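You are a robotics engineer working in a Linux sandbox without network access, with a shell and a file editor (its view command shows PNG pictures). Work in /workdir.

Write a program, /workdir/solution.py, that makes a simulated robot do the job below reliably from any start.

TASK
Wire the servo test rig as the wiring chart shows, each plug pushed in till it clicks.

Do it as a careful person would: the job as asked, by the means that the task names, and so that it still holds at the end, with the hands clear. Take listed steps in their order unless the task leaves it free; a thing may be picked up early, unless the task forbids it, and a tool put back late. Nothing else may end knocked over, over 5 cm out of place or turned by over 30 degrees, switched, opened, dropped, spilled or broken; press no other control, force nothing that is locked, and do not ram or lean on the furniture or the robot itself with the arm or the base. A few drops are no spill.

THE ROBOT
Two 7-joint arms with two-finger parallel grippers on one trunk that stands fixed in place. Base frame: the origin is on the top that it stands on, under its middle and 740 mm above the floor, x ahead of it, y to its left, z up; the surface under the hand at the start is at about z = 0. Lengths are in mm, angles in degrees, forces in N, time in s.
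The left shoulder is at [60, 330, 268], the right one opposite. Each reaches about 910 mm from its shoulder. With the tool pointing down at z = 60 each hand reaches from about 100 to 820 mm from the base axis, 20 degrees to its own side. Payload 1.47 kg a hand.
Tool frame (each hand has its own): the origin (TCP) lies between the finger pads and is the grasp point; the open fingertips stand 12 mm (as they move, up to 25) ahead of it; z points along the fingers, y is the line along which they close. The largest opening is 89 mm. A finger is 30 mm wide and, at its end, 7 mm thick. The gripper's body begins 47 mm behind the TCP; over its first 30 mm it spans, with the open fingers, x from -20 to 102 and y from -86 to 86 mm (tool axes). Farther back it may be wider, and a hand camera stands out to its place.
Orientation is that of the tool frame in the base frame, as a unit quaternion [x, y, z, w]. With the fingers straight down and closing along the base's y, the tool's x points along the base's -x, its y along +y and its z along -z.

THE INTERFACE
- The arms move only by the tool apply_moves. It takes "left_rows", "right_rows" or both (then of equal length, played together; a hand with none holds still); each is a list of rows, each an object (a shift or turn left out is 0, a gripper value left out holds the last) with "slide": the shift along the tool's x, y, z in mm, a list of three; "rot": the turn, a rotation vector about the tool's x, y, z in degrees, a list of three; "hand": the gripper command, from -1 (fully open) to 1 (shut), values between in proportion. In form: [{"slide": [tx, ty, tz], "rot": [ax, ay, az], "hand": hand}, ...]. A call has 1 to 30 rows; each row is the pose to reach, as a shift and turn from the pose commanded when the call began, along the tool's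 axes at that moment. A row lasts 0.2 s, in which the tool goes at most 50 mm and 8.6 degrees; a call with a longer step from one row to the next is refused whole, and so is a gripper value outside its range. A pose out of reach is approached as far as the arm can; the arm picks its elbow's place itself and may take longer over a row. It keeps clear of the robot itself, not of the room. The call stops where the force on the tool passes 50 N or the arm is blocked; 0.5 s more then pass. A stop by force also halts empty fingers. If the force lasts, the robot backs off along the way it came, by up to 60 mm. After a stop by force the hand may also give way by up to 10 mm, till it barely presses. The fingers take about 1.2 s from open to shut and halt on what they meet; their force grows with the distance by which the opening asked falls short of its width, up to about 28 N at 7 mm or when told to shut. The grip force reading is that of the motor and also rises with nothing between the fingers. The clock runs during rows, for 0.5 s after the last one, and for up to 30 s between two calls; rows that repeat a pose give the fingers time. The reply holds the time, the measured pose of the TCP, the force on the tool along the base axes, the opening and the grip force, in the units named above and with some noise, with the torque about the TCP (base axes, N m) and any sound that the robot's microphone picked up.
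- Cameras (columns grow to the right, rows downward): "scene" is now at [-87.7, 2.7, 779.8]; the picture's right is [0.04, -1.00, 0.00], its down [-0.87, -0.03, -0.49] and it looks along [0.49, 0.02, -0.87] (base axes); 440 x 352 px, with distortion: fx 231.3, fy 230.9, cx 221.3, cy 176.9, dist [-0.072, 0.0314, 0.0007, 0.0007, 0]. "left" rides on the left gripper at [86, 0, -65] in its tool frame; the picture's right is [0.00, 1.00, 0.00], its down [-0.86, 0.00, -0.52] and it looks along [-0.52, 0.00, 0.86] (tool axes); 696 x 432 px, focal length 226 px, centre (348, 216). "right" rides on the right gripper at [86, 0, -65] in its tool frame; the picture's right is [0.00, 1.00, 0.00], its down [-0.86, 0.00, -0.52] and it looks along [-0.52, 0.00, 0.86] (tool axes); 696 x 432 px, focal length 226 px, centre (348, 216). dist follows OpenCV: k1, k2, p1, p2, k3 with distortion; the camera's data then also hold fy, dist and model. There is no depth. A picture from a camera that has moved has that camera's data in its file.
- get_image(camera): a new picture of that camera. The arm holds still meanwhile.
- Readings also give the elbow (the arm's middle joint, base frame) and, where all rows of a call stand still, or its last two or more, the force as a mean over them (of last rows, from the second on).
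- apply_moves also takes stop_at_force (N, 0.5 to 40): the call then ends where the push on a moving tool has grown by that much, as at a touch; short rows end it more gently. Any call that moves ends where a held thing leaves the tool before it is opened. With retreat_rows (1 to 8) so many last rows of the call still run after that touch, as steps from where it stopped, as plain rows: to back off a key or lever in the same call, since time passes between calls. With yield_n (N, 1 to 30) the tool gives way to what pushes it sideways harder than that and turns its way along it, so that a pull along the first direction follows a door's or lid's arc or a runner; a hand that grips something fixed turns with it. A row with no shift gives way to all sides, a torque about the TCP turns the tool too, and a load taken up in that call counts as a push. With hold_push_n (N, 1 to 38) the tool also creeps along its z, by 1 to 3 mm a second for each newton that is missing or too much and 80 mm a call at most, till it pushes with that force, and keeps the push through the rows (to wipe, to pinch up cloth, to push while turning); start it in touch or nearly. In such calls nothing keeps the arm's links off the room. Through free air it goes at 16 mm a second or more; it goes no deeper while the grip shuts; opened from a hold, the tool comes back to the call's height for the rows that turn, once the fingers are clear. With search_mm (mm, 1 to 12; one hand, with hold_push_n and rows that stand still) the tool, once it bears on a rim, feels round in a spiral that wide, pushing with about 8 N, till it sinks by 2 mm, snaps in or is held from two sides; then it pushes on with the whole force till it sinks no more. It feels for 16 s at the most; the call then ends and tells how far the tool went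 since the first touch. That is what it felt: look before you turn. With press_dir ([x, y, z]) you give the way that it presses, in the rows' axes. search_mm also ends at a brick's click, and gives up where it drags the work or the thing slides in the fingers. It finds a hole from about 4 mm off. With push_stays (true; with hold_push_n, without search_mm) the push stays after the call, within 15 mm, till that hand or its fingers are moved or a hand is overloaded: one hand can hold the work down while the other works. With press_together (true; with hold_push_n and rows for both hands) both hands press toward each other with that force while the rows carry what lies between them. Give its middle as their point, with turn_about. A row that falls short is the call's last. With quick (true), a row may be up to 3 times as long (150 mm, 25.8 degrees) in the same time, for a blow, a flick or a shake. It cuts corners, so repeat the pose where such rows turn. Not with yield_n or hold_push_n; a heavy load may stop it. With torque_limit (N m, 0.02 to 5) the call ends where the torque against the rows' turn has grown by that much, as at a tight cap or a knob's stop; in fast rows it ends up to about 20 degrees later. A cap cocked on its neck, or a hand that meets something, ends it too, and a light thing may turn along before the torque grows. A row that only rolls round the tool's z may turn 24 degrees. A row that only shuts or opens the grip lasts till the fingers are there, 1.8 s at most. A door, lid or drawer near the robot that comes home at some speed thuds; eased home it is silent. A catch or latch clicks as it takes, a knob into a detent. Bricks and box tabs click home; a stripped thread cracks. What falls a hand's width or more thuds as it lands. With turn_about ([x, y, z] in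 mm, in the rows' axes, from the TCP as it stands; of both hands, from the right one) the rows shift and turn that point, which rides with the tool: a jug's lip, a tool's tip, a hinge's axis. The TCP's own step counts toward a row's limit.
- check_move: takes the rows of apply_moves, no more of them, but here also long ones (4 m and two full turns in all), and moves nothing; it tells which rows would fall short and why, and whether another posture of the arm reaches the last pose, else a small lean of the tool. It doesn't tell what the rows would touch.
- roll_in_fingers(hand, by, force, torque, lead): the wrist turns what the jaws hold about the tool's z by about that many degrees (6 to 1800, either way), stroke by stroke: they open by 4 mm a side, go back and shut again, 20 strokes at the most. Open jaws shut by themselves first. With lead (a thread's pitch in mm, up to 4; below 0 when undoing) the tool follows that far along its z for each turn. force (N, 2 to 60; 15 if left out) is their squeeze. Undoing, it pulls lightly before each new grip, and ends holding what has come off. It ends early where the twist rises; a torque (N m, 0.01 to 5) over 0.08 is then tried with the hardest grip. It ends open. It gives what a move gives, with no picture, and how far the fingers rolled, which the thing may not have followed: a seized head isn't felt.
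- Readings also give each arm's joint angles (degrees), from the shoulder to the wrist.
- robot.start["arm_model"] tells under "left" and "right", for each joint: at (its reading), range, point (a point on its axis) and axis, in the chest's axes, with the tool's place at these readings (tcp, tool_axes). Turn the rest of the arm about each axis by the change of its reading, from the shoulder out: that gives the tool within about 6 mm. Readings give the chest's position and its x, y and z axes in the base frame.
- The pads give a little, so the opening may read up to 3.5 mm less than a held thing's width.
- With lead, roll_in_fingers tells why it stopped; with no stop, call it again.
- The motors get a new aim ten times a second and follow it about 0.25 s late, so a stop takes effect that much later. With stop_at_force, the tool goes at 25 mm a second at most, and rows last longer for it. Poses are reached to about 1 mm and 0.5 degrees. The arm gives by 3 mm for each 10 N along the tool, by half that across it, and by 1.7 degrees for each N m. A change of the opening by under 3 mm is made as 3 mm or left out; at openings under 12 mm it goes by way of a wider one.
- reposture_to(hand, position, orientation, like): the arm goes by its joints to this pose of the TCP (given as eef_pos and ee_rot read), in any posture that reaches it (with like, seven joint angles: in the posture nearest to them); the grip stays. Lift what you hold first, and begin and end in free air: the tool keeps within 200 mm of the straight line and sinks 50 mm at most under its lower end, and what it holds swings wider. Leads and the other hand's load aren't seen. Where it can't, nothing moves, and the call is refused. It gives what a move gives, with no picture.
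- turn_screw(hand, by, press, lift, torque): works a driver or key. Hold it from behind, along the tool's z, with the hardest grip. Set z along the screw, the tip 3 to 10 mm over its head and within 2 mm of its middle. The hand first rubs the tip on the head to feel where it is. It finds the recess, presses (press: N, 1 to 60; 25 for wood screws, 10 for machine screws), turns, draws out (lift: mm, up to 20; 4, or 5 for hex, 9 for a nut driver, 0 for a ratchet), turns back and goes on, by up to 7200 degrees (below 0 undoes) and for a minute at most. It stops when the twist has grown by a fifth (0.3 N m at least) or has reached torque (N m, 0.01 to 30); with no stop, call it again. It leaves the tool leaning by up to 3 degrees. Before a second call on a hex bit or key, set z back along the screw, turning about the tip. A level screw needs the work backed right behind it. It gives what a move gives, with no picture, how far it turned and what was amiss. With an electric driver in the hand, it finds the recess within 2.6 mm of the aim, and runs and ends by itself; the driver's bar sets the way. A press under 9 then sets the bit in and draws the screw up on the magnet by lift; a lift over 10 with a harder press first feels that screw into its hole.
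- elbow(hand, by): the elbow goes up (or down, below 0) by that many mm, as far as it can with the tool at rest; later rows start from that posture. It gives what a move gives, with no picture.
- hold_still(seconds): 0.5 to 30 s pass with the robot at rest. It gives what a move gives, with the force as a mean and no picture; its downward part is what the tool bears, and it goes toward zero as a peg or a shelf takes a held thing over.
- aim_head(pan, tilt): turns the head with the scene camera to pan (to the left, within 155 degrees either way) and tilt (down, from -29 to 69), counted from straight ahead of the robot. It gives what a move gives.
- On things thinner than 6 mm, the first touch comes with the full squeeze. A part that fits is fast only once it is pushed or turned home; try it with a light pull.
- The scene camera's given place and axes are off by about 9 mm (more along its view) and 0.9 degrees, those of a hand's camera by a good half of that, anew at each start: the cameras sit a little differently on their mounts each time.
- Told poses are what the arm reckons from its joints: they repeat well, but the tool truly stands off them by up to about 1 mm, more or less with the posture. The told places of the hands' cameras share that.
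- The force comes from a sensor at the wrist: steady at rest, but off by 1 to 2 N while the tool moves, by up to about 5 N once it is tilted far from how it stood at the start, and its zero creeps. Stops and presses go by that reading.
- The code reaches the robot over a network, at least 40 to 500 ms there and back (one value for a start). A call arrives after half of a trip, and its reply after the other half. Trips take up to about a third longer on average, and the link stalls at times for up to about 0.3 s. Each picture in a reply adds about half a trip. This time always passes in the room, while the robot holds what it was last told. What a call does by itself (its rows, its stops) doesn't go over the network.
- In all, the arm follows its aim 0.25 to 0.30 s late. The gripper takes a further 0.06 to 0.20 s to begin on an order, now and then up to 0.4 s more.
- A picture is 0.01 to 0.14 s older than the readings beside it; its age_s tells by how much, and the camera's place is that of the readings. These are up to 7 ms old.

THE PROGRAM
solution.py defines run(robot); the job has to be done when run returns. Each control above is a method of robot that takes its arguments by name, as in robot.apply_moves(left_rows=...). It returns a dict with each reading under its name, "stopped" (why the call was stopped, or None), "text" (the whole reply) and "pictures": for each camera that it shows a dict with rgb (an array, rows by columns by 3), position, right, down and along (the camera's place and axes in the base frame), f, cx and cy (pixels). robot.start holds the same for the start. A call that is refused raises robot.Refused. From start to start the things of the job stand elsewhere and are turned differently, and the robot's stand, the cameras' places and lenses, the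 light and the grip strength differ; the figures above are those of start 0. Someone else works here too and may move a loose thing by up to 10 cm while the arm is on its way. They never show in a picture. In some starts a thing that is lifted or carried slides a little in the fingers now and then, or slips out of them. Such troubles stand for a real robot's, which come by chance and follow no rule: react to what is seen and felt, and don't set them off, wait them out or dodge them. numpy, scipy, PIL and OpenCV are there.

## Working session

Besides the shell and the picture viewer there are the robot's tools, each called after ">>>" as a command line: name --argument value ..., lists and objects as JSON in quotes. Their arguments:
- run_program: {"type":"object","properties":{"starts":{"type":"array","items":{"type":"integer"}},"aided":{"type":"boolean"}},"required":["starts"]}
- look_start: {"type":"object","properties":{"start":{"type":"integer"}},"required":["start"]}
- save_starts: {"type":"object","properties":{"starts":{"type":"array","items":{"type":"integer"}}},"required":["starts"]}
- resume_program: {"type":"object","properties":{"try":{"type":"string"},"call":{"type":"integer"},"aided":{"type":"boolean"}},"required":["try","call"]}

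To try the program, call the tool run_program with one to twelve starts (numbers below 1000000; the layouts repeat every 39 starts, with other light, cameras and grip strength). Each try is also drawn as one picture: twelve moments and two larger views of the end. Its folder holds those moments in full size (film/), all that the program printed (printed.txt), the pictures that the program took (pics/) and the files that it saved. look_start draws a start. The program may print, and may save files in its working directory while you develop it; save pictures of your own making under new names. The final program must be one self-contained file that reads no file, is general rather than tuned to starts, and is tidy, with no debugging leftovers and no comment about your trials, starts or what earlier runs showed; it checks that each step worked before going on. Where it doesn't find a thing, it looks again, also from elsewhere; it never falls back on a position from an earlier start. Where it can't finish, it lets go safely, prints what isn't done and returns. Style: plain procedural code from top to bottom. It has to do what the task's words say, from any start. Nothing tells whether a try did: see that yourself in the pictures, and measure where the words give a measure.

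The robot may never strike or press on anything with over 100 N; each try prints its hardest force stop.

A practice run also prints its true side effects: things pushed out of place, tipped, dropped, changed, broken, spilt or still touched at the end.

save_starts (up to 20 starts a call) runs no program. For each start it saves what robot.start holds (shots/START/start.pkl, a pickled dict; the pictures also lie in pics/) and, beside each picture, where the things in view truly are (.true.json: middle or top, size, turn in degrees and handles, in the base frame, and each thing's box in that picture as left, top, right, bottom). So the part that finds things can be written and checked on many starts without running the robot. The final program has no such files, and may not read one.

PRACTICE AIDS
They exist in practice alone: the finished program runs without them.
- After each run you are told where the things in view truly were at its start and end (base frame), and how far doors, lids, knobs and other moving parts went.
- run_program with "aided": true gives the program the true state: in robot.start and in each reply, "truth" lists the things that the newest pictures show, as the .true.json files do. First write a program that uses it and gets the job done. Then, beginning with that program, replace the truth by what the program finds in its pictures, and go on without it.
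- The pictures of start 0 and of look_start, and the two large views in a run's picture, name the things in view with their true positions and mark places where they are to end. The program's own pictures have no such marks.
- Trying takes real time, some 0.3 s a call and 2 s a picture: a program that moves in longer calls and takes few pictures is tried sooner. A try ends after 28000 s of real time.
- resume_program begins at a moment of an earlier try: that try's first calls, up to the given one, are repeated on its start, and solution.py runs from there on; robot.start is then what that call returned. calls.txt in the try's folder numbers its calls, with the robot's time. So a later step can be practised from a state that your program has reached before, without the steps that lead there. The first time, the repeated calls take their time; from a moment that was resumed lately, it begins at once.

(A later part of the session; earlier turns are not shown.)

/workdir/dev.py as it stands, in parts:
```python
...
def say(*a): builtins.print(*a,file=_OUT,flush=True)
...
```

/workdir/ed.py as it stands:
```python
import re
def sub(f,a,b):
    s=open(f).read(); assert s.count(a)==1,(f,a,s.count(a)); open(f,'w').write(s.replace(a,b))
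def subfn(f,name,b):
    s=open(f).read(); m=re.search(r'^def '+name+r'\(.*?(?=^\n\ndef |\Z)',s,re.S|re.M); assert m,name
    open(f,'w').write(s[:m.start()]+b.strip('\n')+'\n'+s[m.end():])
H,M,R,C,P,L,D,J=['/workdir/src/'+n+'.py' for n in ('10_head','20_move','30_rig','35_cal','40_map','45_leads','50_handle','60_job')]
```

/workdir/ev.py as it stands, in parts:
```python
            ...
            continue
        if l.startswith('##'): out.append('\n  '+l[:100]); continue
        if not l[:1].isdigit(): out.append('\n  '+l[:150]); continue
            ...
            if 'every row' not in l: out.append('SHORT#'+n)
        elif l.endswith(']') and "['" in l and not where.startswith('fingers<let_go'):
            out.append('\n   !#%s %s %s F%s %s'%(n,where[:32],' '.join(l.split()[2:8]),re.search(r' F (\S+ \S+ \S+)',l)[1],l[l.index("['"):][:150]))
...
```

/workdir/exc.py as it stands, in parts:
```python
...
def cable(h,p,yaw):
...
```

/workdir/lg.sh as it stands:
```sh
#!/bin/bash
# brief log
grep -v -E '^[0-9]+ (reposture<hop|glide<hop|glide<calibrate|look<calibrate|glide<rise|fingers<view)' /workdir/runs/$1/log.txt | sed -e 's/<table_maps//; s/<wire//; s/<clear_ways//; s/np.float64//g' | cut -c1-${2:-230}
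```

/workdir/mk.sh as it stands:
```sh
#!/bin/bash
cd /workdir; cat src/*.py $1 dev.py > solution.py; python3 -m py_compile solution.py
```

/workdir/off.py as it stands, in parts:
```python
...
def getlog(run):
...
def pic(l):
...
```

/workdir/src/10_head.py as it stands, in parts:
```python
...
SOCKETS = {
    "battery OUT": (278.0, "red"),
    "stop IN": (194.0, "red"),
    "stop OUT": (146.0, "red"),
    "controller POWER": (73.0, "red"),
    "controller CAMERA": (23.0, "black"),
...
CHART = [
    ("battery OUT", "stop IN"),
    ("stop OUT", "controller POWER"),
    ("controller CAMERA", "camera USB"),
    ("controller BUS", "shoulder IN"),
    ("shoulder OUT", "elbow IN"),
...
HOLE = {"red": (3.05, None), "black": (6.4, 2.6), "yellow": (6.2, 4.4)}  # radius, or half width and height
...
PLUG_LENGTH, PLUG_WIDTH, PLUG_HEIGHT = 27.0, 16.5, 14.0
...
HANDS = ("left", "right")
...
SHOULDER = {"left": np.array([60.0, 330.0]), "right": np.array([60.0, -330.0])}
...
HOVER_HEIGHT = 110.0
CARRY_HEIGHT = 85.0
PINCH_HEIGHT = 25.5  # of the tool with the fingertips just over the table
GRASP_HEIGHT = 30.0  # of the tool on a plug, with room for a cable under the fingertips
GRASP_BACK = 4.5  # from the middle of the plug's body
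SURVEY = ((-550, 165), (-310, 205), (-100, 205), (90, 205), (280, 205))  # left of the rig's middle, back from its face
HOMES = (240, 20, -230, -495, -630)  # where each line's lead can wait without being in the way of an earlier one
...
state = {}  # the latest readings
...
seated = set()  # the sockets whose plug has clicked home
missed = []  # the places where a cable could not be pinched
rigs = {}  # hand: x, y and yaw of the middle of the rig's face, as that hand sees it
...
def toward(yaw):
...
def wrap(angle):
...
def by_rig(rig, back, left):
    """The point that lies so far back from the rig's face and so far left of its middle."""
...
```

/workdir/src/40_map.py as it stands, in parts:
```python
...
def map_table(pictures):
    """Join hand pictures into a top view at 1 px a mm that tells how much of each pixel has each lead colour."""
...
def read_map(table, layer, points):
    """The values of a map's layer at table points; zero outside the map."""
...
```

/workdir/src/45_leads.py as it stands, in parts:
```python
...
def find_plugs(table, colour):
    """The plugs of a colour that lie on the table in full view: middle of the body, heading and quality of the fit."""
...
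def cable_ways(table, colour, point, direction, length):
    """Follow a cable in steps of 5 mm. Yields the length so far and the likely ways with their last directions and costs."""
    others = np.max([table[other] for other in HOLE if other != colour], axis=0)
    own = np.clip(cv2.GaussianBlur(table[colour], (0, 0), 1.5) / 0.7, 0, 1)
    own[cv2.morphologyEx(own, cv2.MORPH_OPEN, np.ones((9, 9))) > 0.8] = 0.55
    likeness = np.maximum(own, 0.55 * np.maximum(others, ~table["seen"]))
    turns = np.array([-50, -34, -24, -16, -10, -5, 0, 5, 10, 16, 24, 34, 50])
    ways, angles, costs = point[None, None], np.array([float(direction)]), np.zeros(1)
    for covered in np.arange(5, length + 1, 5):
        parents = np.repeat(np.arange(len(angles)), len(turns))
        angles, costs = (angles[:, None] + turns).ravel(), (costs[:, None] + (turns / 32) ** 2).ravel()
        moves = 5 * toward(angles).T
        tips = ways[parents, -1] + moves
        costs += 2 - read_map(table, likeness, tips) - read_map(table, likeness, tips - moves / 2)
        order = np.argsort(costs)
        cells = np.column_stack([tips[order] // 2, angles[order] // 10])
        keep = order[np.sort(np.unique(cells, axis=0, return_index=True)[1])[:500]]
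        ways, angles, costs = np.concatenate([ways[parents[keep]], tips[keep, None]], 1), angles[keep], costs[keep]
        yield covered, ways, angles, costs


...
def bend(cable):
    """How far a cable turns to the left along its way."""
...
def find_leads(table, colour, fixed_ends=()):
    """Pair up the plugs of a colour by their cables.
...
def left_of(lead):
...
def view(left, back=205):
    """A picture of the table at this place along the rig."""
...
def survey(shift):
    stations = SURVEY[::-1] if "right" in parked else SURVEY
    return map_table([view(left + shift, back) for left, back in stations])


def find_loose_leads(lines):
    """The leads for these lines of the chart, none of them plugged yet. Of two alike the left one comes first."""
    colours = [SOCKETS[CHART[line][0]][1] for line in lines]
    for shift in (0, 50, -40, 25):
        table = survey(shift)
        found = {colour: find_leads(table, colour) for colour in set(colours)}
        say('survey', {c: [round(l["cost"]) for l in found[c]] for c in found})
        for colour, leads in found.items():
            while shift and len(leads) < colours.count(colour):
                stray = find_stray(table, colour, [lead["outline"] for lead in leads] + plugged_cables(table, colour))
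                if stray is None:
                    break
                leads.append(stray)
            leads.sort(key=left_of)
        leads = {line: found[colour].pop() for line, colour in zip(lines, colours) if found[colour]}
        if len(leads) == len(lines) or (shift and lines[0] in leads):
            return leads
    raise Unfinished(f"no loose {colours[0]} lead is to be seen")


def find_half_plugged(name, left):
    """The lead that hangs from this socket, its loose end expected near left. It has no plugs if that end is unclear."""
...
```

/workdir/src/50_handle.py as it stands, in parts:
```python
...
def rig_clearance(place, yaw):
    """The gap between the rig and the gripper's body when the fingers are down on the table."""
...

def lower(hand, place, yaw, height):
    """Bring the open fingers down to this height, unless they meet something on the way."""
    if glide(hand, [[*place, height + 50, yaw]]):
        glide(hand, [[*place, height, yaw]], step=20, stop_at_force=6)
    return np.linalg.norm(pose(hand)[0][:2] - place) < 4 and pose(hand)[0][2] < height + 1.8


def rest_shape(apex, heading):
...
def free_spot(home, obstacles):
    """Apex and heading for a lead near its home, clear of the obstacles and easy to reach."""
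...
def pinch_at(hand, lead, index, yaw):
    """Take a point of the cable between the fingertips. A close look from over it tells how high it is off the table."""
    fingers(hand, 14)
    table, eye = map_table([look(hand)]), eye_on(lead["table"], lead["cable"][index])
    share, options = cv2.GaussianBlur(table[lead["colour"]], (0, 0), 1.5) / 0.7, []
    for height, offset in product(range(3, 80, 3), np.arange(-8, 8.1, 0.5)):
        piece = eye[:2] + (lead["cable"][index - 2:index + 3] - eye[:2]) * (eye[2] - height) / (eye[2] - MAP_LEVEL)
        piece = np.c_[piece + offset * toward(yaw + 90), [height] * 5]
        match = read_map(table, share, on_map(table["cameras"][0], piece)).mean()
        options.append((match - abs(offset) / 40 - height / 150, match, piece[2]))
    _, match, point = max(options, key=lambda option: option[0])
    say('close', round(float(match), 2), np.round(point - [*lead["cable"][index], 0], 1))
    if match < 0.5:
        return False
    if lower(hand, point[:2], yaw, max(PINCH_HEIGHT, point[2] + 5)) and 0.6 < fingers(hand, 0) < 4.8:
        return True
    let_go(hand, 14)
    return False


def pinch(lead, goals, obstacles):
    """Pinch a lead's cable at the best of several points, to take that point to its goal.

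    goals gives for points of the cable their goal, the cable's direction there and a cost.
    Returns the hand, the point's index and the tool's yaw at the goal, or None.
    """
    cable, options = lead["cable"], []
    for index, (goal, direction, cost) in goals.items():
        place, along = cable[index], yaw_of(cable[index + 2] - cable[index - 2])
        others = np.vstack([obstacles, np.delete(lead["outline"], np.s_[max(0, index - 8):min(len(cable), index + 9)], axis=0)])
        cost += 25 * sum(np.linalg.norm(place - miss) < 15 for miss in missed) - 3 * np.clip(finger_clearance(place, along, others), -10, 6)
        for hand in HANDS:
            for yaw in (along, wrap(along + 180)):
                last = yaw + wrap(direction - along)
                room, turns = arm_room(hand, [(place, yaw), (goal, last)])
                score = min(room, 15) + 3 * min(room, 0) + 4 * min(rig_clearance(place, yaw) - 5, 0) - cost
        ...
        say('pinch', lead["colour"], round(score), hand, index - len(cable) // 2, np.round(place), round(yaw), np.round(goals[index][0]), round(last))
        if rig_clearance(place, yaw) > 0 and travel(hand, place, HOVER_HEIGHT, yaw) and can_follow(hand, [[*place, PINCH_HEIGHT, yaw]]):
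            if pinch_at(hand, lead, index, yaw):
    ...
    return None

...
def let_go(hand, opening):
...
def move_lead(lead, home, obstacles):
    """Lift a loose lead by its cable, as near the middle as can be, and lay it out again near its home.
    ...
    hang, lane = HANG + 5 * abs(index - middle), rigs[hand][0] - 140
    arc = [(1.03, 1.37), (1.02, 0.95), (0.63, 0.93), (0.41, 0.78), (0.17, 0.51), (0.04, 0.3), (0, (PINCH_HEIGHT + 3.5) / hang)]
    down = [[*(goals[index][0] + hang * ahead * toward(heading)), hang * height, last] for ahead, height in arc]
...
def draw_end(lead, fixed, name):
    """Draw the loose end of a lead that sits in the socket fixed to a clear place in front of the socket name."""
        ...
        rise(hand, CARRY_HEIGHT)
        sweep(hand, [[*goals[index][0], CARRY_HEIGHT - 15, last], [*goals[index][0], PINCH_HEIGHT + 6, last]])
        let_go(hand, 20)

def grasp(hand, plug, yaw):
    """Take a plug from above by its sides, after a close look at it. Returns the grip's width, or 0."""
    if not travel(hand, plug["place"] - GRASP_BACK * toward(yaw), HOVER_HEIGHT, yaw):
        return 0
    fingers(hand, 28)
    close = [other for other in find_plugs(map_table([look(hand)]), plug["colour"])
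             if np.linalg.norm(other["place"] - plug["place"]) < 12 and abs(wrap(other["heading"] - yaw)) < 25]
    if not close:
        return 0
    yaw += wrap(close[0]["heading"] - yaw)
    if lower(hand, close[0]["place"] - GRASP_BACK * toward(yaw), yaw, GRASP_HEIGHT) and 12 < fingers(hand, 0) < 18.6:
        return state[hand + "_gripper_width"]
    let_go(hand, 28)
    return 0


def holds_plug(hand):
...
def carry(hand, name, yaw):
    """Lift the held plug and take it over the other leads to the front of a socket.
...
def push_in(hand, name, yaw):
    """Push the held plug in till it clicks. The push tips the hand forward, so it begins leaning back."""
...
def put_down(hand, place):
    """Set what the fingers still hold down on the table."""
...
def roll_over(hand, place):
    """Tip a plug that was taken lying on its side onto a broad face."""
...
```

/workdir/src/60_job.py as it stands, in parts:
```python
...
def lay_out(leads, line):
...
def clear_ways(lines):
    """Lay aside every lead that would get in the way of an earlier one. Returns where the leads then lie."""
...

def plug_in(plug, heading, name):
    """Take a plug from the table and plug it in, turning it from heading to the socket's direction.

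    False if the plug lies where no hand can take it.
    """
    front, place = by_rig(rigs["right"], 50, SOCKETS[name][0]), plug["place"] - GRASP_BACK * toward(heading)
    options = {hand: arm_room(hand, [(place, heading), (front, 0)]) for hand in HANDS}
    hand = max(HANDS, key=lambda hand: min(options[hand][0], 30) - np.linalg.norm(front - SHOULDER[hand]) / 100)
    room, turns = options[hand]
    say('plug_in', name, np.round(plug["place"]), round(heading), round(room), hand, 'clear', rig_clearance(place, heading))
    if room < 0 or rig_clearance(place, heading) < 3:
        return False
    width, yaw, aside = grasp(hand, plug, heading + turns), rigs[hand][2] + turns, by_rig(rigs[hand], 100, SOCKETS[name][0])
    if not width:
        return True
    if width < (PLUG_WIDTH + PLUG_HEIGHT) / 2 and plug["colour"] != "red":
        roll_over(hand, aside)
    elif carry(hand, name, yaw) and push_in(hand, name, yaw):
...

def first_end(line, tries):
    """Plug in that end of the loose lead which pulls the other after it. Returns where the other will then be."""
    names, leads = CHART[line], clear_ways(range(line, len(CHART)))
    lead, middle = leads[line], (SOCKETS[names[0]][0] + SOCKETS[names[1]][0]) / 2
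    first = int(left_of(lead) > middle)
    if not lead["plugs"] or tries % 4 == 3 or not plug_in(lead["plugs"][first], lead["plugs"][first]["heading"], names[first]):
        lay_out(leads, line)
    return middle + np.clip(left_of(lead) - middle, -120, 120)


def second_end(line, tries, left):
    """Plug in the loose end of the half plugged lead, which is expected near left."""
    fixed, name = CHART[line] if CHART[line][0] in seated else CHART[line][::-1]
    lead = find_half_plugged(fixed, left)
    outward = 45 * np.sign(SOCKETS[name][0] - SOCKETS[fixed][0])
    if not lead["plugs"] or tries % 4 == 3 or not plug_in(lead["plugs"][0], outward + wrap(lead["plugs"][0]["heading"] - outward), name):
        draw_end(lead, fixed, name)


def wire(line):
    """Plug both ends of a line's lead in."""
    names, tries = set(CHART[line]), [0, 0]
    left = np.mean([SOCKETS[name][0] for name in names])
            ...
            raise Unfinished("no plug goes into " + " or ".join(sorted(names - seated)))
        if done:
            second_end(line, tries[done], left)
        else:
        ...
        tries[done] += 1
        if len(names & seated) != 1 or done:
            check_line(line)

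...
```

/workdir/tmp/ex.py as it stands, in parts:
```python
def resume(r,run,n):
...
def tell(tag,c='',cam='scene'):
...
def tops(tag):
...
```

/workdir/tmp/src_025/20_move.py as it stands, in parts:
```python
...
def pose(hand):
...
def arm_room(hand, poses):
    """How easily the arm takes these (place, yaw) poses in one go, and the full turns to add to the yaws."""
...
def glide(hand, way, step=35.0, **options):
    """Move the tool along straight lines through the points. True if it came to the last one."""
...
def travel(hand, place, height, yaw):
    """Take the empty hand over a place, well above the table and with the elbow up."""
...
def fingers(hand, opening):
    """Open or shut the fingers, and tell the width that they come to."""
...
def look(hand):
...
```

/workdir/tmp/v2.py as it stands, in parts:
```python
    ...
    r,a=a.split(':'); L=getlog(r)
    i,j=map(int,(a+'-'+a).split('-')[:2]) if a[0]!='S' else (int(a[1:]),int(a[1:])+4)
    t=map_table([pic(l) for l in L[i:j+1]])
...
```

View /workdir/tmp/v2.png

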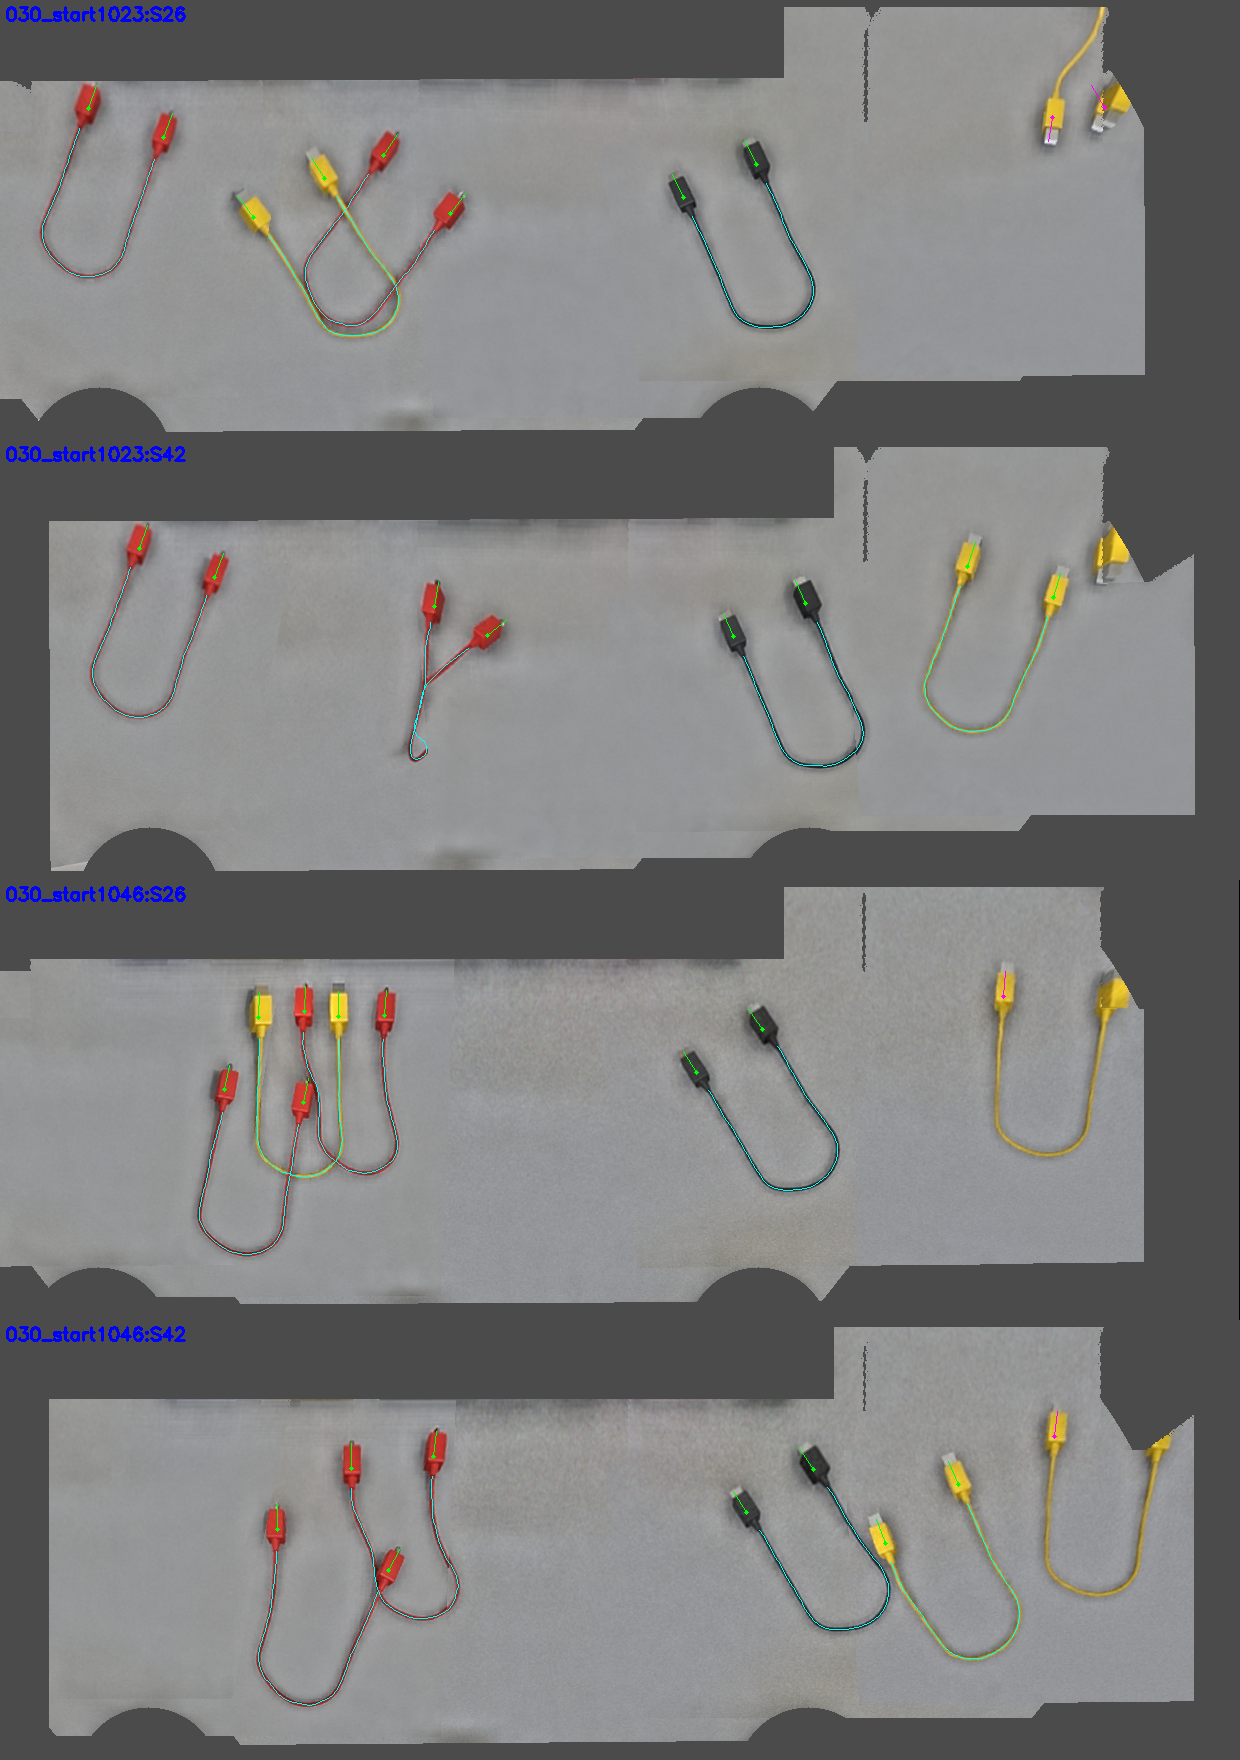

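```bash
cd /workdir && python3 - <<'E'
exec(open('ed.py').read())
sub(H,"SURVEY = ((-550, 165), (-310, 205), (-100, 205), (90, 205), (280, 205))  # left of the rig's middle, back from its face",
      "SURVEY = (-640, -470, -290, -100, 90, 280)  # the views of the table, to the left of the rig's middle")
sub(H,"PINCH_HEIGHT = 25.5  # of the tool with the fingertips just over the table","TOUCH_HEIGHT = 25.0  # of the tool with the fingertips on the table")
sub(L,'view(left + shift, back) for left, back in stations','view(left + shift) for left in stations')
sub(L,'for shift in (0, 50, -40, 25):','for shift in (0, -40, 60, 25):')
subfn(D,'lower','''
def lower(hand, place, yaw, height):
    """Bring the open fingers down to this height or onto the table, unless they meet something on the way."""
    if glide(hand, [[*place, height + 50, yaw]]):
        glide(hand, [[*place, height, yaw]], step=20, stop_at_force=5)
    return np.linalg.norm(pose(hand)[0][:2] - place) < 4 and pose(hand)[0][2] < max(height, TOUCH_HEIGHT) + 1.8
''')
sub(D,'max(PINCH_HEIGHT, point[2] + 5)','max(TOUCH_HEIGHT - 2.5, point[2] + 5)')
sub(D,'[[*place, PINCH_HEIGHT, yaw]]','[[*place, TOUCH_HEIGHT, yaw]]')
sub(D,'(PINCH_HEIGHT + 3.5) / hang','(TOUCH_HEIGHT + 4) / hang')
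sub(D,'PINCH_HEIGHT + 6','TOUCH_HEIGHT + 6')
sub(D,'''        cost += 25 * sum(''','''        cost += 200 * max(0, 0.5 - read_map(lead["table"], lead["table"][lead["colour"]], cable[index - 1:index + 2]).mean())
        cost += 25 * sum(''')
subfn(D,'grasp','''
def grasp(hand, plug, yaw):
    """Take a plug from above by its sides, after a close look at it. True if the fingers have it and nothing else."""
    if not travel(hand, plug["place"] - GRASP_BACK * toward(yaw), HOVER_HEIGHT, yaw):
        return False
    fingers(hand, 28)
    close = [other for other in find_plugs(map_table([look(hand)]), plug["colour"])
             if np.linalg.norm(other["place"] - plug["place"]) < 12 and abs(wrap(other["heading"] - yaw)) < 25]
    if not close:
        return False
    yaw += wrap(close[0]["heading"] - yaw)
    if lower(hand, close[0]["place"] - GRASP_BACK * toward(yaw), yaw, GRASP_HEIGHT) and 12 < fingers(hand, 0) < 18.6:
        return True
    let_go(hand, 28)
    return False
''')
subfn(J,'plug_in','''
def plug_in(plug, heading, name):
    """Take a plug from the table and plug it in, turning it from heading to the socket's direction."""
    hand, turns = hand_to_plug(plug, heading, name)
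    say('plug_in', name, np.round(plug["place"]), round(heading), 0, hand, 'clear', rig_clearance(plug["place"] - GRASP_BACK * toward(heading), heading))
    yaw, aside = rigs[hand][2] + turns, by_rig(rigs[hand], 100, SOCKETS[name][0])
    if not grasp(hand, plug, heading + turns):
        missed.append(plug["place"])
    elif state[hand + "_gripper_width"] < (PLUG_WIDTH + PLUG_HEIGHT) / 2 and plug["colour"] != "red":
        roll_over(hand, aside)
    elif carry(hand, name, yaw) and push_in(hand, name, yaw):
        seated.add(name)
        let_go(hand, 28)
    else:
        put_down(hand, aside)
        let_go(hand, 28)
''')
sub(J,'def plug_in(','''def hand_to_plug(plug, heading, name):
    """The hand that can best take a plug to a socket and the full turns to add to its yaw, or None if neither can."""
    front, place = by_rig(rigs["right"], 50, SOCKETS[name][0]), plug["place"] - GRASP_BACK * toward(heading)
    options = {hand: arm_room(hand, [(place, heading), (front, 0)]) for hand in HANDS}
    hand = max(HANDS, key=lambda hand: min(options[hand][0], 30) - np.linalg.norm(front - SHOULDER[hand]) / 100)
    if options[hand][0] < 0 or rig_clearance(place, heading) < 3 or misses_at(plug["place"]):
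        return None
    return hand, options[hand][1]


def plug_in(''')
sub(D,'25 * sum(np.linalg.norm(place - miss) < 15 for miss in missed)','25 * misses_at(place)')
sub(D,'def lower(','''def misses_at(place):
    return sum(np.linalg.norm(place - miss) < 12 for miss in missed)


def lower(''')
sub(H,'missed = []  # the places where a cable could not be pinched','missed = []  # the places where a plug or a cable could not be taken')
subfn(J,'first_end','''
def first_end(line, tries):
    """Plug in that end of the loose lead which pulls the other after it. Returns where the other will then be."""
    names, leads = CHART[line], clear_ways(range(line, len(CHART)))
    lead, middle = leads[line], (SOCKETS[names[0]][0] + SOCKETS[names[1]][0]) / 2
    ends = [(plug, plug["heading"], name) for plug, name in zip(lead["plugs"], names)]
    end = ends[int(left_of(lead) > middle)] if ends else None
    if end and tries % 4 < 3 and hand_to_plug(*end):
        plug_in(*end)
    else:
        lay_out(leads, line)
    return middle + np.clip(left_of(lead) - middle, -120, 120)
''')
subfn(J,'second_end','''
def second_end(line, tries, left):
    """Plug in the loose end of the half plugged lead, which is expected near left."""
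    fixed, name = CHART[line] if CHART[line][0] in seated else CHART[line][::-1]
    lead = find_half_plugged(fixed, left)
    outward = 45 * np.sign(SOCKETS[name][0] - SOCKETS[fixed][0])
    end = (lead["plugs"][0], outward + wrap(lead["plugs"][0]["heading"] - outward), name) if lead["plugs"] else None
    if end and tries % 4 < 3 and hand_to_plug(*end):
        plug_in(*end)
    else:
        draw_end(lead, fixed, name)
''')
sub(J,'''        if len(names & seated) != 1 or done:
''','''        if done:
''')
s=open('tmp/v2.py').read().replace('int(a[1:])+4','int(a[1:])+(5 if int(r[:3])>30 else 4)'); open('tmp/v2.py','w').write(s)
E
cat > ex9.py <<'E'
def run(r):
    resume(r,'030_start1023',0)
    for k in range(2):
        table=map_table([view(90),view(-100)])
        leads=find_leads(table,'red'); say([(l['cost'],bend(l['cable'])) for l in leads])
        lead=min(leads,key=left_of); tops('before')
        move_lead(lead,20,np.vstack([by_rig(rigs['right'],b,y) for b in range(0,300,10) for y in (250,-230)]))
        tops('after'); tell('plugs','p')
    view(0)
E
cat exr.py ex9.py > tmp/ex.py; ./mk.sh tmp/ex.py; grep -n 'PIC 4[2-6] ' runs/030_start1023/log.txt; grep -c REFUSED runs/030_start1023/log.txt
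```

```text
154:187 look<view<survey<find_loose_leads PIC 42 left
156:190 look<view<survey<find_loose_leads PIC 43 left
161:196 look<view<survey<find_loose_leads PIC 44 right
164:200 look<view<survey<find_loose_leads PIC 45 right
166:203 look<view<survey<find_loose_leads PIC 46 right
0
```

```bash
cd /workdir && python3 - <<'E'
exec(open('ed.py').read())
sub(J,'''        if done:
            check_line''','''        if done or not names & seated:
            check_line''')
E
./mk.sh tmp/ex.py
```

```text
(no output)
```

>>> resume_program --try "030_start1023" --call 190 --aided true

```text
start 1023: the program ran to its end; ended at 343 s after 9 calls; force stops 0; side effects: none; picture: runs/031_start1023/film.png
truly, at the start (base frame, mm): power lead middle [259.0, 69.0, 4.0]; power plug middle [364.0, 46.0, 7.0], turned -125.0 degrees; power plug middle [316.0, -21.0, 7.0], turned -125.0 degrees; bus lead middle [240.0, 83.0, 3.0]; bus plug middle [304.0, 175.0, 7.0], turned -53.0 degrees; bus plug middle [342.0, 106.0, 7.0], turned -59.0 degrees; camera lead middle [248.0, -330.0, 3.0]; camera plug middle [321.0, -252.0, 7.0], turned -65.0 degrees; camera plug middle [355.0, -325.0, 7.0], turned -65.0 degrees; power lead middle [304.0, 336.0, 3.0]; power plug middle [411.0, 339.0, 7.0], turned -111.0 degrees; power plug middle [382.0, 264.0, 7.0], turned -111.0 degrees; bus lead middle [293.0, -76.0, 3.0]; bus plug middle [390.0, -16.0, 7.0], turned -91.0 degrees; bus plug middle [388.0, -96.0, 7.0], turned -91.0 degrees; wiring chart middle [623.0, -5.0, 133.0], turned -92.0 degrees
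truly, at the end (base frame, mm): power lead middle [248.0, 50.0, 31.0]; power plug middle [351.0, 44.0, 9.0], turned -124.0 degrees; power plug middle [319.0, -10.0, 13.0], turned -39.0 degrees; bus lead middle [288.0, -497.0, 3.0]; bus plug middle [398.0, -489.0, 7.0], turned -109.0 degrees; bus plug middle [366.0, -575.0, 7.0], turned -107.0 degrees; camera lead middle [248.0, -330.0, 3.0]; camera plug middle [321.0, -252.0, 7.0], turned -65.0 degrees; camera plug middle [355.0, -325.0, 7.0], turned -65.0 degrees; power lead middle [304.0, 336.0, 3.0]; power plug middle [411.0, 339.0, 7.0], turned -111.0 degrees; power plug middle [382.0, 264.0, 7.0], turned -111.0 degrees; bus lead middle [492.0, -688.0, 32.0]; bus plug middle [399.0, -623.0, 7.0], turned -97.0 degrees; wiring chart middle [623.0, -5.0, 133.0], turned -92.0 degrees
Traceback (most recent call last):
  File "solution.py", line 1153, in run
    try: _run(Spy(r))
         ~~~~^^^^^^^^
  File "solution.py", line 1115, in run
    lead=min(leads,key=left_of); tops('before')
ValueError: min() iterable argument is empty
```

```bash
cd /workdir && ./lg.sh 031_start1023 | grep -v -E 'travel|PIC' | cut -c1-170
```

```text
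[]
Traceback (most recent call last):
  File "solution.py", line 1153, in run
    try: _run(Spy(r))
         ~~~~^^^^^^^^
  File "solution.py", line 1115, in run
    lead=min(leads,key=left_of); tops('before')
ValueError: min() iterable argument is empty
```

```bash
cd /workdir && cat > ex9.py <<'E'
def run(r):
    resume(r,'030_start1023',0)
    for k in range(2):
        lead=find_loose_leads([0,1])[1]; say(lead.get('cost'),bend(lead['cable'])); tops('before')
        move_lead(lead,20,np.vstack([by_rig(rigs['right'],b,y) for b in range(0,300,10) for y in (250,-230)]))
        tops('after'); tell('plugs','p')
    view(0)
E
cat exr.py ex9.py > tmp/ex.py; ./mk.sh tmp/ex.py
```

```text
(no output)
```

>>> resume_program --try "030_start1023" --call 190 --aided true

```text
start 1023: the program ran to its end; ended at 548 s after 114 calls; force stops 0; side effects: none; picture: runs/032_start1023/film.png
truly, at the start (base frame, mm): power lead middle [259.0, 69.0, 4.0]; power plug middle [364.0, 46.0, 7.0], turned -125.0 degrees; power plug middle [316.0, -21.0, 7.0], turned -125.0 degrees; bus lead middle [240.0, 83.0, 3.0]; bus plug middle [304.0, 175.0, 7.0], turned -53.0 degrees; bus plug middle [342.0, 106.0, 7.0], turned -59.0 degrees; camera lead middle [248.0, -330.0, 3.0]; camera plug middle [321.0, -252.0, 7.0], turned -65.0 degrees; camera plug middle [355.0, -325.0, 7.0], turned -65.0 degrees; power lead middle [304.0, 336.0, 3.0]; power plug middle [411.0, 339.0, 7.0], turned -111.0 degrees; power plug middle [382.0, 264.0, 7.0], turned -111.0 degrees; bus lead middle [293.0, -76.0, 3.0]; bus plug middle [390.0, -16.0, 7.0], turned -91.0 degrees; bus plug middle [388.0, -96.0, 7.0], turned -91.0 degrees; wiring chart middle [623.0, -5.0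, 133.0], turned -92.0 degrees
truly, at the end (base frame, mm): power lead middle [244.0, 12.0, 6.0]; power plug middle [334.0, -48.0, 7.0], turned 82.0 degrees; power plug middle [350.0, 50.0, 7.0], turned 86.0 degrees; bus lead middle [288.0, -497.0, 3.0]; bus plug middle [398.0, -489.0, 7.0], turned -109.0 degrees; bus plug middle [366.0, -575.0, 7.0], turned -107.0 degrees; camera lead middle [248.0, -330.0, 3.0]; camera plug middle [321.0, -252.0, 7.0], turned -65.0 degrees; camera plug middle [355.0, -325.0, 7.0], turned -65.0 degrees; power lead middle [304.0, 336.0, 3.0]; power plug middle [411.0, 339.0, 7.0], turned -111.0 degrees; power plug middle [382.0, 264.0, 7.0], turned -111.0 degrees; bus lead middle [492.0, -688.0, 32.0]; bus plug middle [399.0, -623.0, 7.0], turned -97.0 degrees; bus plug middle [411.0, -675.0, 8.0], turned -112.0 degrees; spare wheel middle [360.0, -770.0, 13.0], turned 40.0 degrees
```

```bash
cd /workdir && ./lg.sh 032_start1023 | grep -v -E 'travel|PIC' | cut -c1-170
```

```text
survey {'red': [5]}
survey {'red': [4]}
None -34.99999999999997
before [('p', [248, 50], 74), ('p', [304, 336], 7)] [('p', 13)]
spot 38.9 [186.94855142  19.41346094] -5
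pinch red -15 left 0 [295.  52.] 175 [187.  19.] 85
50 can_follow<pinch<move_lead check every row is in reach
51 fingers<pinch_at<pinch<move_lead l 294.6 52.1 110.4 yaw 174 F 0.4 0.1 0.3 w 14.0 0.1 j 38 12 42 t 414.4  
close 1.07 [0. 0. 3.]
54 follow<glide<lower<pinch_at l 295.0 51.2 72.5 yaw 174 F 0.3 0.0 0.4 w 14.0 0.2 j 37 13 44 t 417.2  
55 follow<glide<lower<pinch_at l 295.5 52.3 25.3 yaw 175 F 0.2 0.5 1.2 w 14.0 0.4 j 37 12 47 t 420.2  ['stopped in row 4 (left hand): the force on the tool changed by as 
56 fingers<pinch_at<pinch<move_lead l 295.5 52.3 25.3 yaw 175 F 0.3 0.1 0.2 w 2.9 28.3 j 37 12 47 t 421.5  
57 follow<glide<move_lead l 295.5 52.5 185.0 yaw 175 F 0.2 0.2 0.0 w 2.9 28.2 j 37 12 41 t 426.1  
58 follow<glide<move_lead l 295.9 51.6 281.0 yaw 174 F 0.3 0.1 0.1 w 2.9 28.4 j 36 11 40 t 429.4  
59 follow<sweep<move_lead l 398.1 2.2 281.1 yaw 85 F 0.2 0.1 0.0 w 2.9 27.8 j 44 0 -51 t 436.1  
60 follow<sweep<move_lead l 186.8 19.8 29.0 yaw 84 F 0.4 0.0 0.1 w 2.9 28.7 j 56 12 -27 t 442.7  
61 fingers<let_go<move_lead l 186.9 19.6 28.8 yaw 84 F 0.2 -0.1 0.3 w 20.0 0.1 j 56 12 -27 t 444.0  
62 follow<glide<rise<let_go l 187.4 19.4 109.5 yaw 84 F 0.3 0.0 0.3 w 20.0 0.0 j 57 11 -30 t 445.5  
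after [('p', [237, 83], 9), ('p', [304, 336], 7)] []
plugs [('p', [184, -34, 7], 90, 85, [0.0, 14.0]), ('p', [345, 22, 7], 90, 128, [0.0, 14.0]), ('p', [411, 339, 7], 90, -21, [0.0, 14.0]), ('p', [382, 264, 7], 90, -21, [0.
65 follow<glide<rise<hop l 187.2 19.8 190.0 yaw 84 F 0.2 0.0 0.3 w 20.0 0.1 j 57 10 -31 t 447.4  
survey {'red': [5, 2]}
2.4484474413751274 140.99999999999994
before [('p', [237, 83], 9), ('p', [304, 336], 7)] []
spot 38.9 [186.94855142  19.41346094] -5
pinch red 33 left 0 [217. 136.] 210 [187.  19.] 265
95 can_follow<pinch<move_lead check every row is in reach
96 fingers<pinch_at<pinch<move_lead l 216.2 136.5 110.1 yaw -149 F 0.1 0.1 0.3 w 14.0 0.0 j 48 3 79 t 505.1  
close 1.0 [0. 0. 3.]
99 follow<glide<lower<pinch_at l 216.7 135.8 72.8 yaw -149 F 0.1 0.2 0.3 w 14.0 0.1 j 48 4 80 t 508.2  
100 follow<glide<lower<pinch_at l 216.8 135.4 25.3 yaw -149 F -0.1 0.4 1.3 w 14.0 0.2 j 48 5 79 t 511.1  ['stopped in row 4 (left hand): the force on the tool changed by 
101 fingers<pinch_at<pinch<move_lead l 216.8 135.4 25.2 yaw -149 F -0.1 0.2 0.2 w 3.6 28.0 j 48 5 79 t 512.6  
102 follow<glide<move_lead l 216.9 135.9 185.0 yaw -149 F 0.2 0.2 0.2 w 3.6 28.5 j 48 3 79 t 517.3  
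103 follow<glide<move_lead l 217.0 134.8 280.3 yaw -150 F 0.1 0.0 0.0 w 3.6 28.1 j 48 3 79 t 520.6  
104 follow<sweep<move_lead l 397.2 1.3 281.8 yaw -95 F 0.0 0.2 0.0 w 3.6 27.9 j 32 12 129 t 527.2  
105 follow<sweep<move_lead l 187.4 18.5 28.7 yaw -94 F 0.2 0.2 0.3 w 3.6 27.9 j 43 24 153 t 533.9  
106 fingers<let_go<move_lead l 187.4 18.5 28.7 yaw -94 F 0.1 0.3 0.4 w 19.6 0.1 j 43 24 153 t 535.2  
107 follow<glide<rise<let_go l 186.9 18.7 110.3 yaw -94 F 0.0 0.2 0.2 w 19.6 0.0 j 45 24 146 t 536.7  
after [('p', [244, 12], 10), ('p', [304, 336], 7)] []
plugs [('p', [334, -48, 7], 90, 172, [0.0, 14.0]), ('p', [350, 50, 7], 90, 176, [0.0, 14.0]), ('p', [382, 264, 7], 90, -21, [0.0, 14.0])]
110 follow<glide<rise<hop l 186.8 18.9 189.6 yaw -94 F 0.0 0.1 0.2 w 19.6 0.1 j 47 19 145 t 538.6  
```

```bash
cd /workdir && python3 - <<'E'
exec(open('ed.py').read())
sub(J,'''    if end and tries % 4 < 3 and hand_to_plug(*end):
        plug_in(*end)
    else:
        lay_out''','''    twisted = abs(bend(lead["cable"]) - 180) > 80
    if end and tries % 4 < 3 and not (twisted and tries < 2) and hand_to_plug(*end):
        plug_in(*end)
    else:
        lay_out''')
s=open('exr.py').read()
open('exr.py','w').write('''_job=run
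def rerun(r,name,seats=()):
    global calibrate
    resume(r,name,0); seated.update(n for l in seats if not isinstance(l,str) for n in CHART[l]); seated.update(n for n in seats if isinstance(n,str))
    calibrate=lambda h:None
    _job(r)
'''+s)
s=open('ev.py').read()
s=s.replace("        if l.startswith('##')","""        if l.startswith('spot'):
            if float(l.split()[1])<25: out.append('spot%d'%float(l.split()[1]))
            continue
        if l.startswith('close'):
            v=[float(x) for x in re.findall(r'-?\\d+\\.\\d*',l)]
            if v[0]<0.8 or v[3]>6 or abs(v[1])+abs(v[2])>3: out.append(re.sub(' +',' ',l))
            continue
        if l.startswith('##')""")
s=s.replace("        elif l.endswith(']') and","        elif 'lower<pinch_at' in where and float(l.split()[5])<26.8: pass\n        elif l.endswith(']') and")
open('ev.py','w').write(s)
E
cat > ex9.py <<'E'
def run(r): rerun(r,'030_start1023')
E
cat exr.py ex9.py > tmp/ex.py; ./mk.sh tmp/ex.py
```

```text
(no output)
```

>>> resume_program --try "030_start1023" --call 190

```text
start 1023: the program ran to its end; ended at 1561 s after 689 calls; force stops 0; side effects: none; picture: runs/033_start1023/film.png
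truly, at the start (base frame, mm): power lead middle [259.0, 69.0, 4.0]; power plug middle [364.0, 46.0, 7.0], turned -125.0 degrees; power plug middle [316.0, -21.0, 7.0], turned -125.0 degrees; bus lead middle [240.0, 83.0, 3.0]; bus plug middle [304.0, 175.0, 7.0], turned -53.0 degrees; bus plug middle [342.0, 106.0, 7.0], turned -59.0 degrees; camera lead middle [248.0, -330.0, 3.0]; camera plug middle [321.0, -252.0, 7.0], turned -65.0 degrees; camera plug middle [355.0, -325.0, 7.0], turned -65.0 degrees; power lead middle [304.0, 336.0, 3.0]; power plug middle [411.0, 339.0, 7.0], turned -111.0 degrees; power plug middle [382.0, 264.0, 7.0], turned -111.0 degrees; bus lead middle [293.0, -76.0, 3.0]; bus plug middle [390.0, -16.0, 7.0], turned -91.0 degrees; bus plug middle [388.0, -96.0, 7.0], turned -91.0 degrees; wiring chart middle [623.0, -5.0, 133.0], turned -92.0 degrees
truly, at the end (base frame, mm): power lead middle [332.0, 110.0, 23.0]; power plug middle [429.0, 73.0, 36.0], turned 90.0 degrees; power plug middle [429.0, 146.0, 36.0], turned 89.0 degrees; bus lead middle [334.0, -96.0, 21.0]; bus plug middle [430.0, -27.0, 36.0], turned -90.0 degrees; bus plug middle [430.0, -168.0, 36.0], turned -90.0 degrees; camera lead middle [333.0, -39.0, 18.0]; camera plug middle [428.0, 23.0, 36.0], turned -90.0 degrees; camera plug middle [429.0, -101.0, 36.0], turned -90.0 degrees; power lead middle [332.0, 236.0, 19.0]; power plug middle [429.0, 278.0, 36.0], turned -90.0 degrees; power plug middle [429.0, 194.0, 36.0], turned -90.0 degrees; bus lead middle [335.0, -268.0, 19.0]; bus plug middle [430.0, -212.0, 36.0], turned -90.0 degrees; bus plug middle [430.0, -285.0, 36.0], turned -90.0 degrees; spare wheel middle [360.0, -770.0, 13.0], turned 40.0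 degrees
All ten plugs have clicked home.
```

```bash
cd /workdir && python3 ev.py '033_*'
```

```text
== 033_start1023
S0 (3,8) S6 (3,8) 
  stop IN [383 265] h-20 l c21 @11 ok 
  pinch red 28 left -29 [368 318] 17 [315 290] 0 @14 gapsNone,0.5@16 
  battery OUT [360 315] h33 l c33 @17 ok S21 (2,10) S27 (2,9) 
  pinch red -15 left 0 [295 52] 174 [187 19] 85 @32 gapsNone,None@34 S35 (3,8) S41 (3,8) 
  stop OUT [346  26] h-50 l c38 @46 ok 
  controller POWER [187 -29] h-110 r c174 @49 ok S53 (2,8) S59 (2,9) 
  controller CAMERA [ 322 -255] h25 r c81 @64 ok 
  camera USB [ 325 -188] h-65 r c54 @67 ok S71 (1,8) S77 (1,7) 
  controller BUS [ 392 -488] h-17 r c107 @82 ok 
  shoulder IN [ 295 -237] h-70 r c84 @85 ok S89 (0,0) S95 (0,0) 
  pinch yellow -17 right -2 [ 499 -657] -191 [ 242 -612] -280 @100 close 1.13 [-4.8 -4.7 6. ] WIDTH#513:2.3 gapsNone,None@102 S103 (0,0) S109 (0,0) 
  pinch yellow -15 right 0 [ 232 -587] -120 [ 250 -615] -95 @114 gapsNone,None@116 S117 (1,18) 
  shoulder OUT [ 279 -549] h43 r c196 @122 ok 
  elbow IN [ 336 -411] h-66 r c60 @125 ok gaps-0.5,-4.5@131 
  ## All ten plugs have clicked home.
```

```bash
cd /workdir && python3 - <<'E'
exec(open('ed.py').read())
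sub(L,'''        cells = np.column_stack([tips[order] // 2, angles[order] // 10])
        keep = order[np.sort(np.unique(cells, axis=0, return_index=True)[1])[:500]]
''','''        cells = tips[order] // 2 @ [1e6, 1e3] + angles[order] // 10
        keep = order[np.sort(np.unique(cells, return_index=True)[1])[:500]]
''')
E
./mk.sh; python3 tmp/reg2.py new 025_start1; cat > tmp/prof.py <<'E'
exec(open('/workdir/off.py').read())
L=getlog('033_start1023')
import cProfile,pstats
def f():
    t=map_table([pic(l) for l in L[0:6]])
    for c in HOLE: find_leads(t,c)
    free_spot(20,np.random.rand(400,2)*400)
cProfile.run('f()','/tmp/p'); pstats.Stats('/tmp/p').sort_stats('cumtime').print_stats(14)
E
python3 tmp/prof.py | tail -20 | cut -c1-130
```

```text
025_start1 S20:r2,4b5y2,6 S26:r2,4b2y9,2 S32:r2,2b3y9,2 S38:r2,2b2y7,2 S49:r3b3y7,2 S60:rb3y8,2 S71:rby7,2 S82:rby7 0.7
   Ordered by: cumulative time
   List reduced from 212 to 14 due to restriction <14>

   ncalls  tottime  percall  cumtime  percall filename:lineno(function)
        1    0.000    0.000    5.183    5.183 {built-in method builtins.exec}
        1    0.001    0.001    5.183    5.183 <string>:1(<module>)
        1    0.001    0.001    5.182    5.182 /workdir/tmp/prof.py:4(f)
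        3    0.000    0.000    3.477    1.159 /workdir/src/45_leads.py:111(find_leads)
        3    0.022    0.007    2.567    0.856 /workdir/src/45_leads.py:30(find_plugs)
     3348    1.922    0.001    1.922    0.001 {matchTemplate}
        1    0.213    0.213    1.353    1.353 /workdir/src/40_map.py:21(map_table)
        7    0.020    0.003    0.909    0.130 /workdir/src/45_leads.py:86(trace_cable)
      553    0.287    0.001    0.861    0.002 /workdir/src/45_leads.py:59(cable_ways)
    16455    0.640    0.000    0.640    0.000 {method 'reduce' of 'numpy.ufunc' objects}
     1674    0.104    0.000    0.567    0.000 /workdir/src/45_leads.py:13(plug_patterns)
       12    0.003    0.000    0.361    0.030 /workdir/src/10_head.py:133(resample)
```

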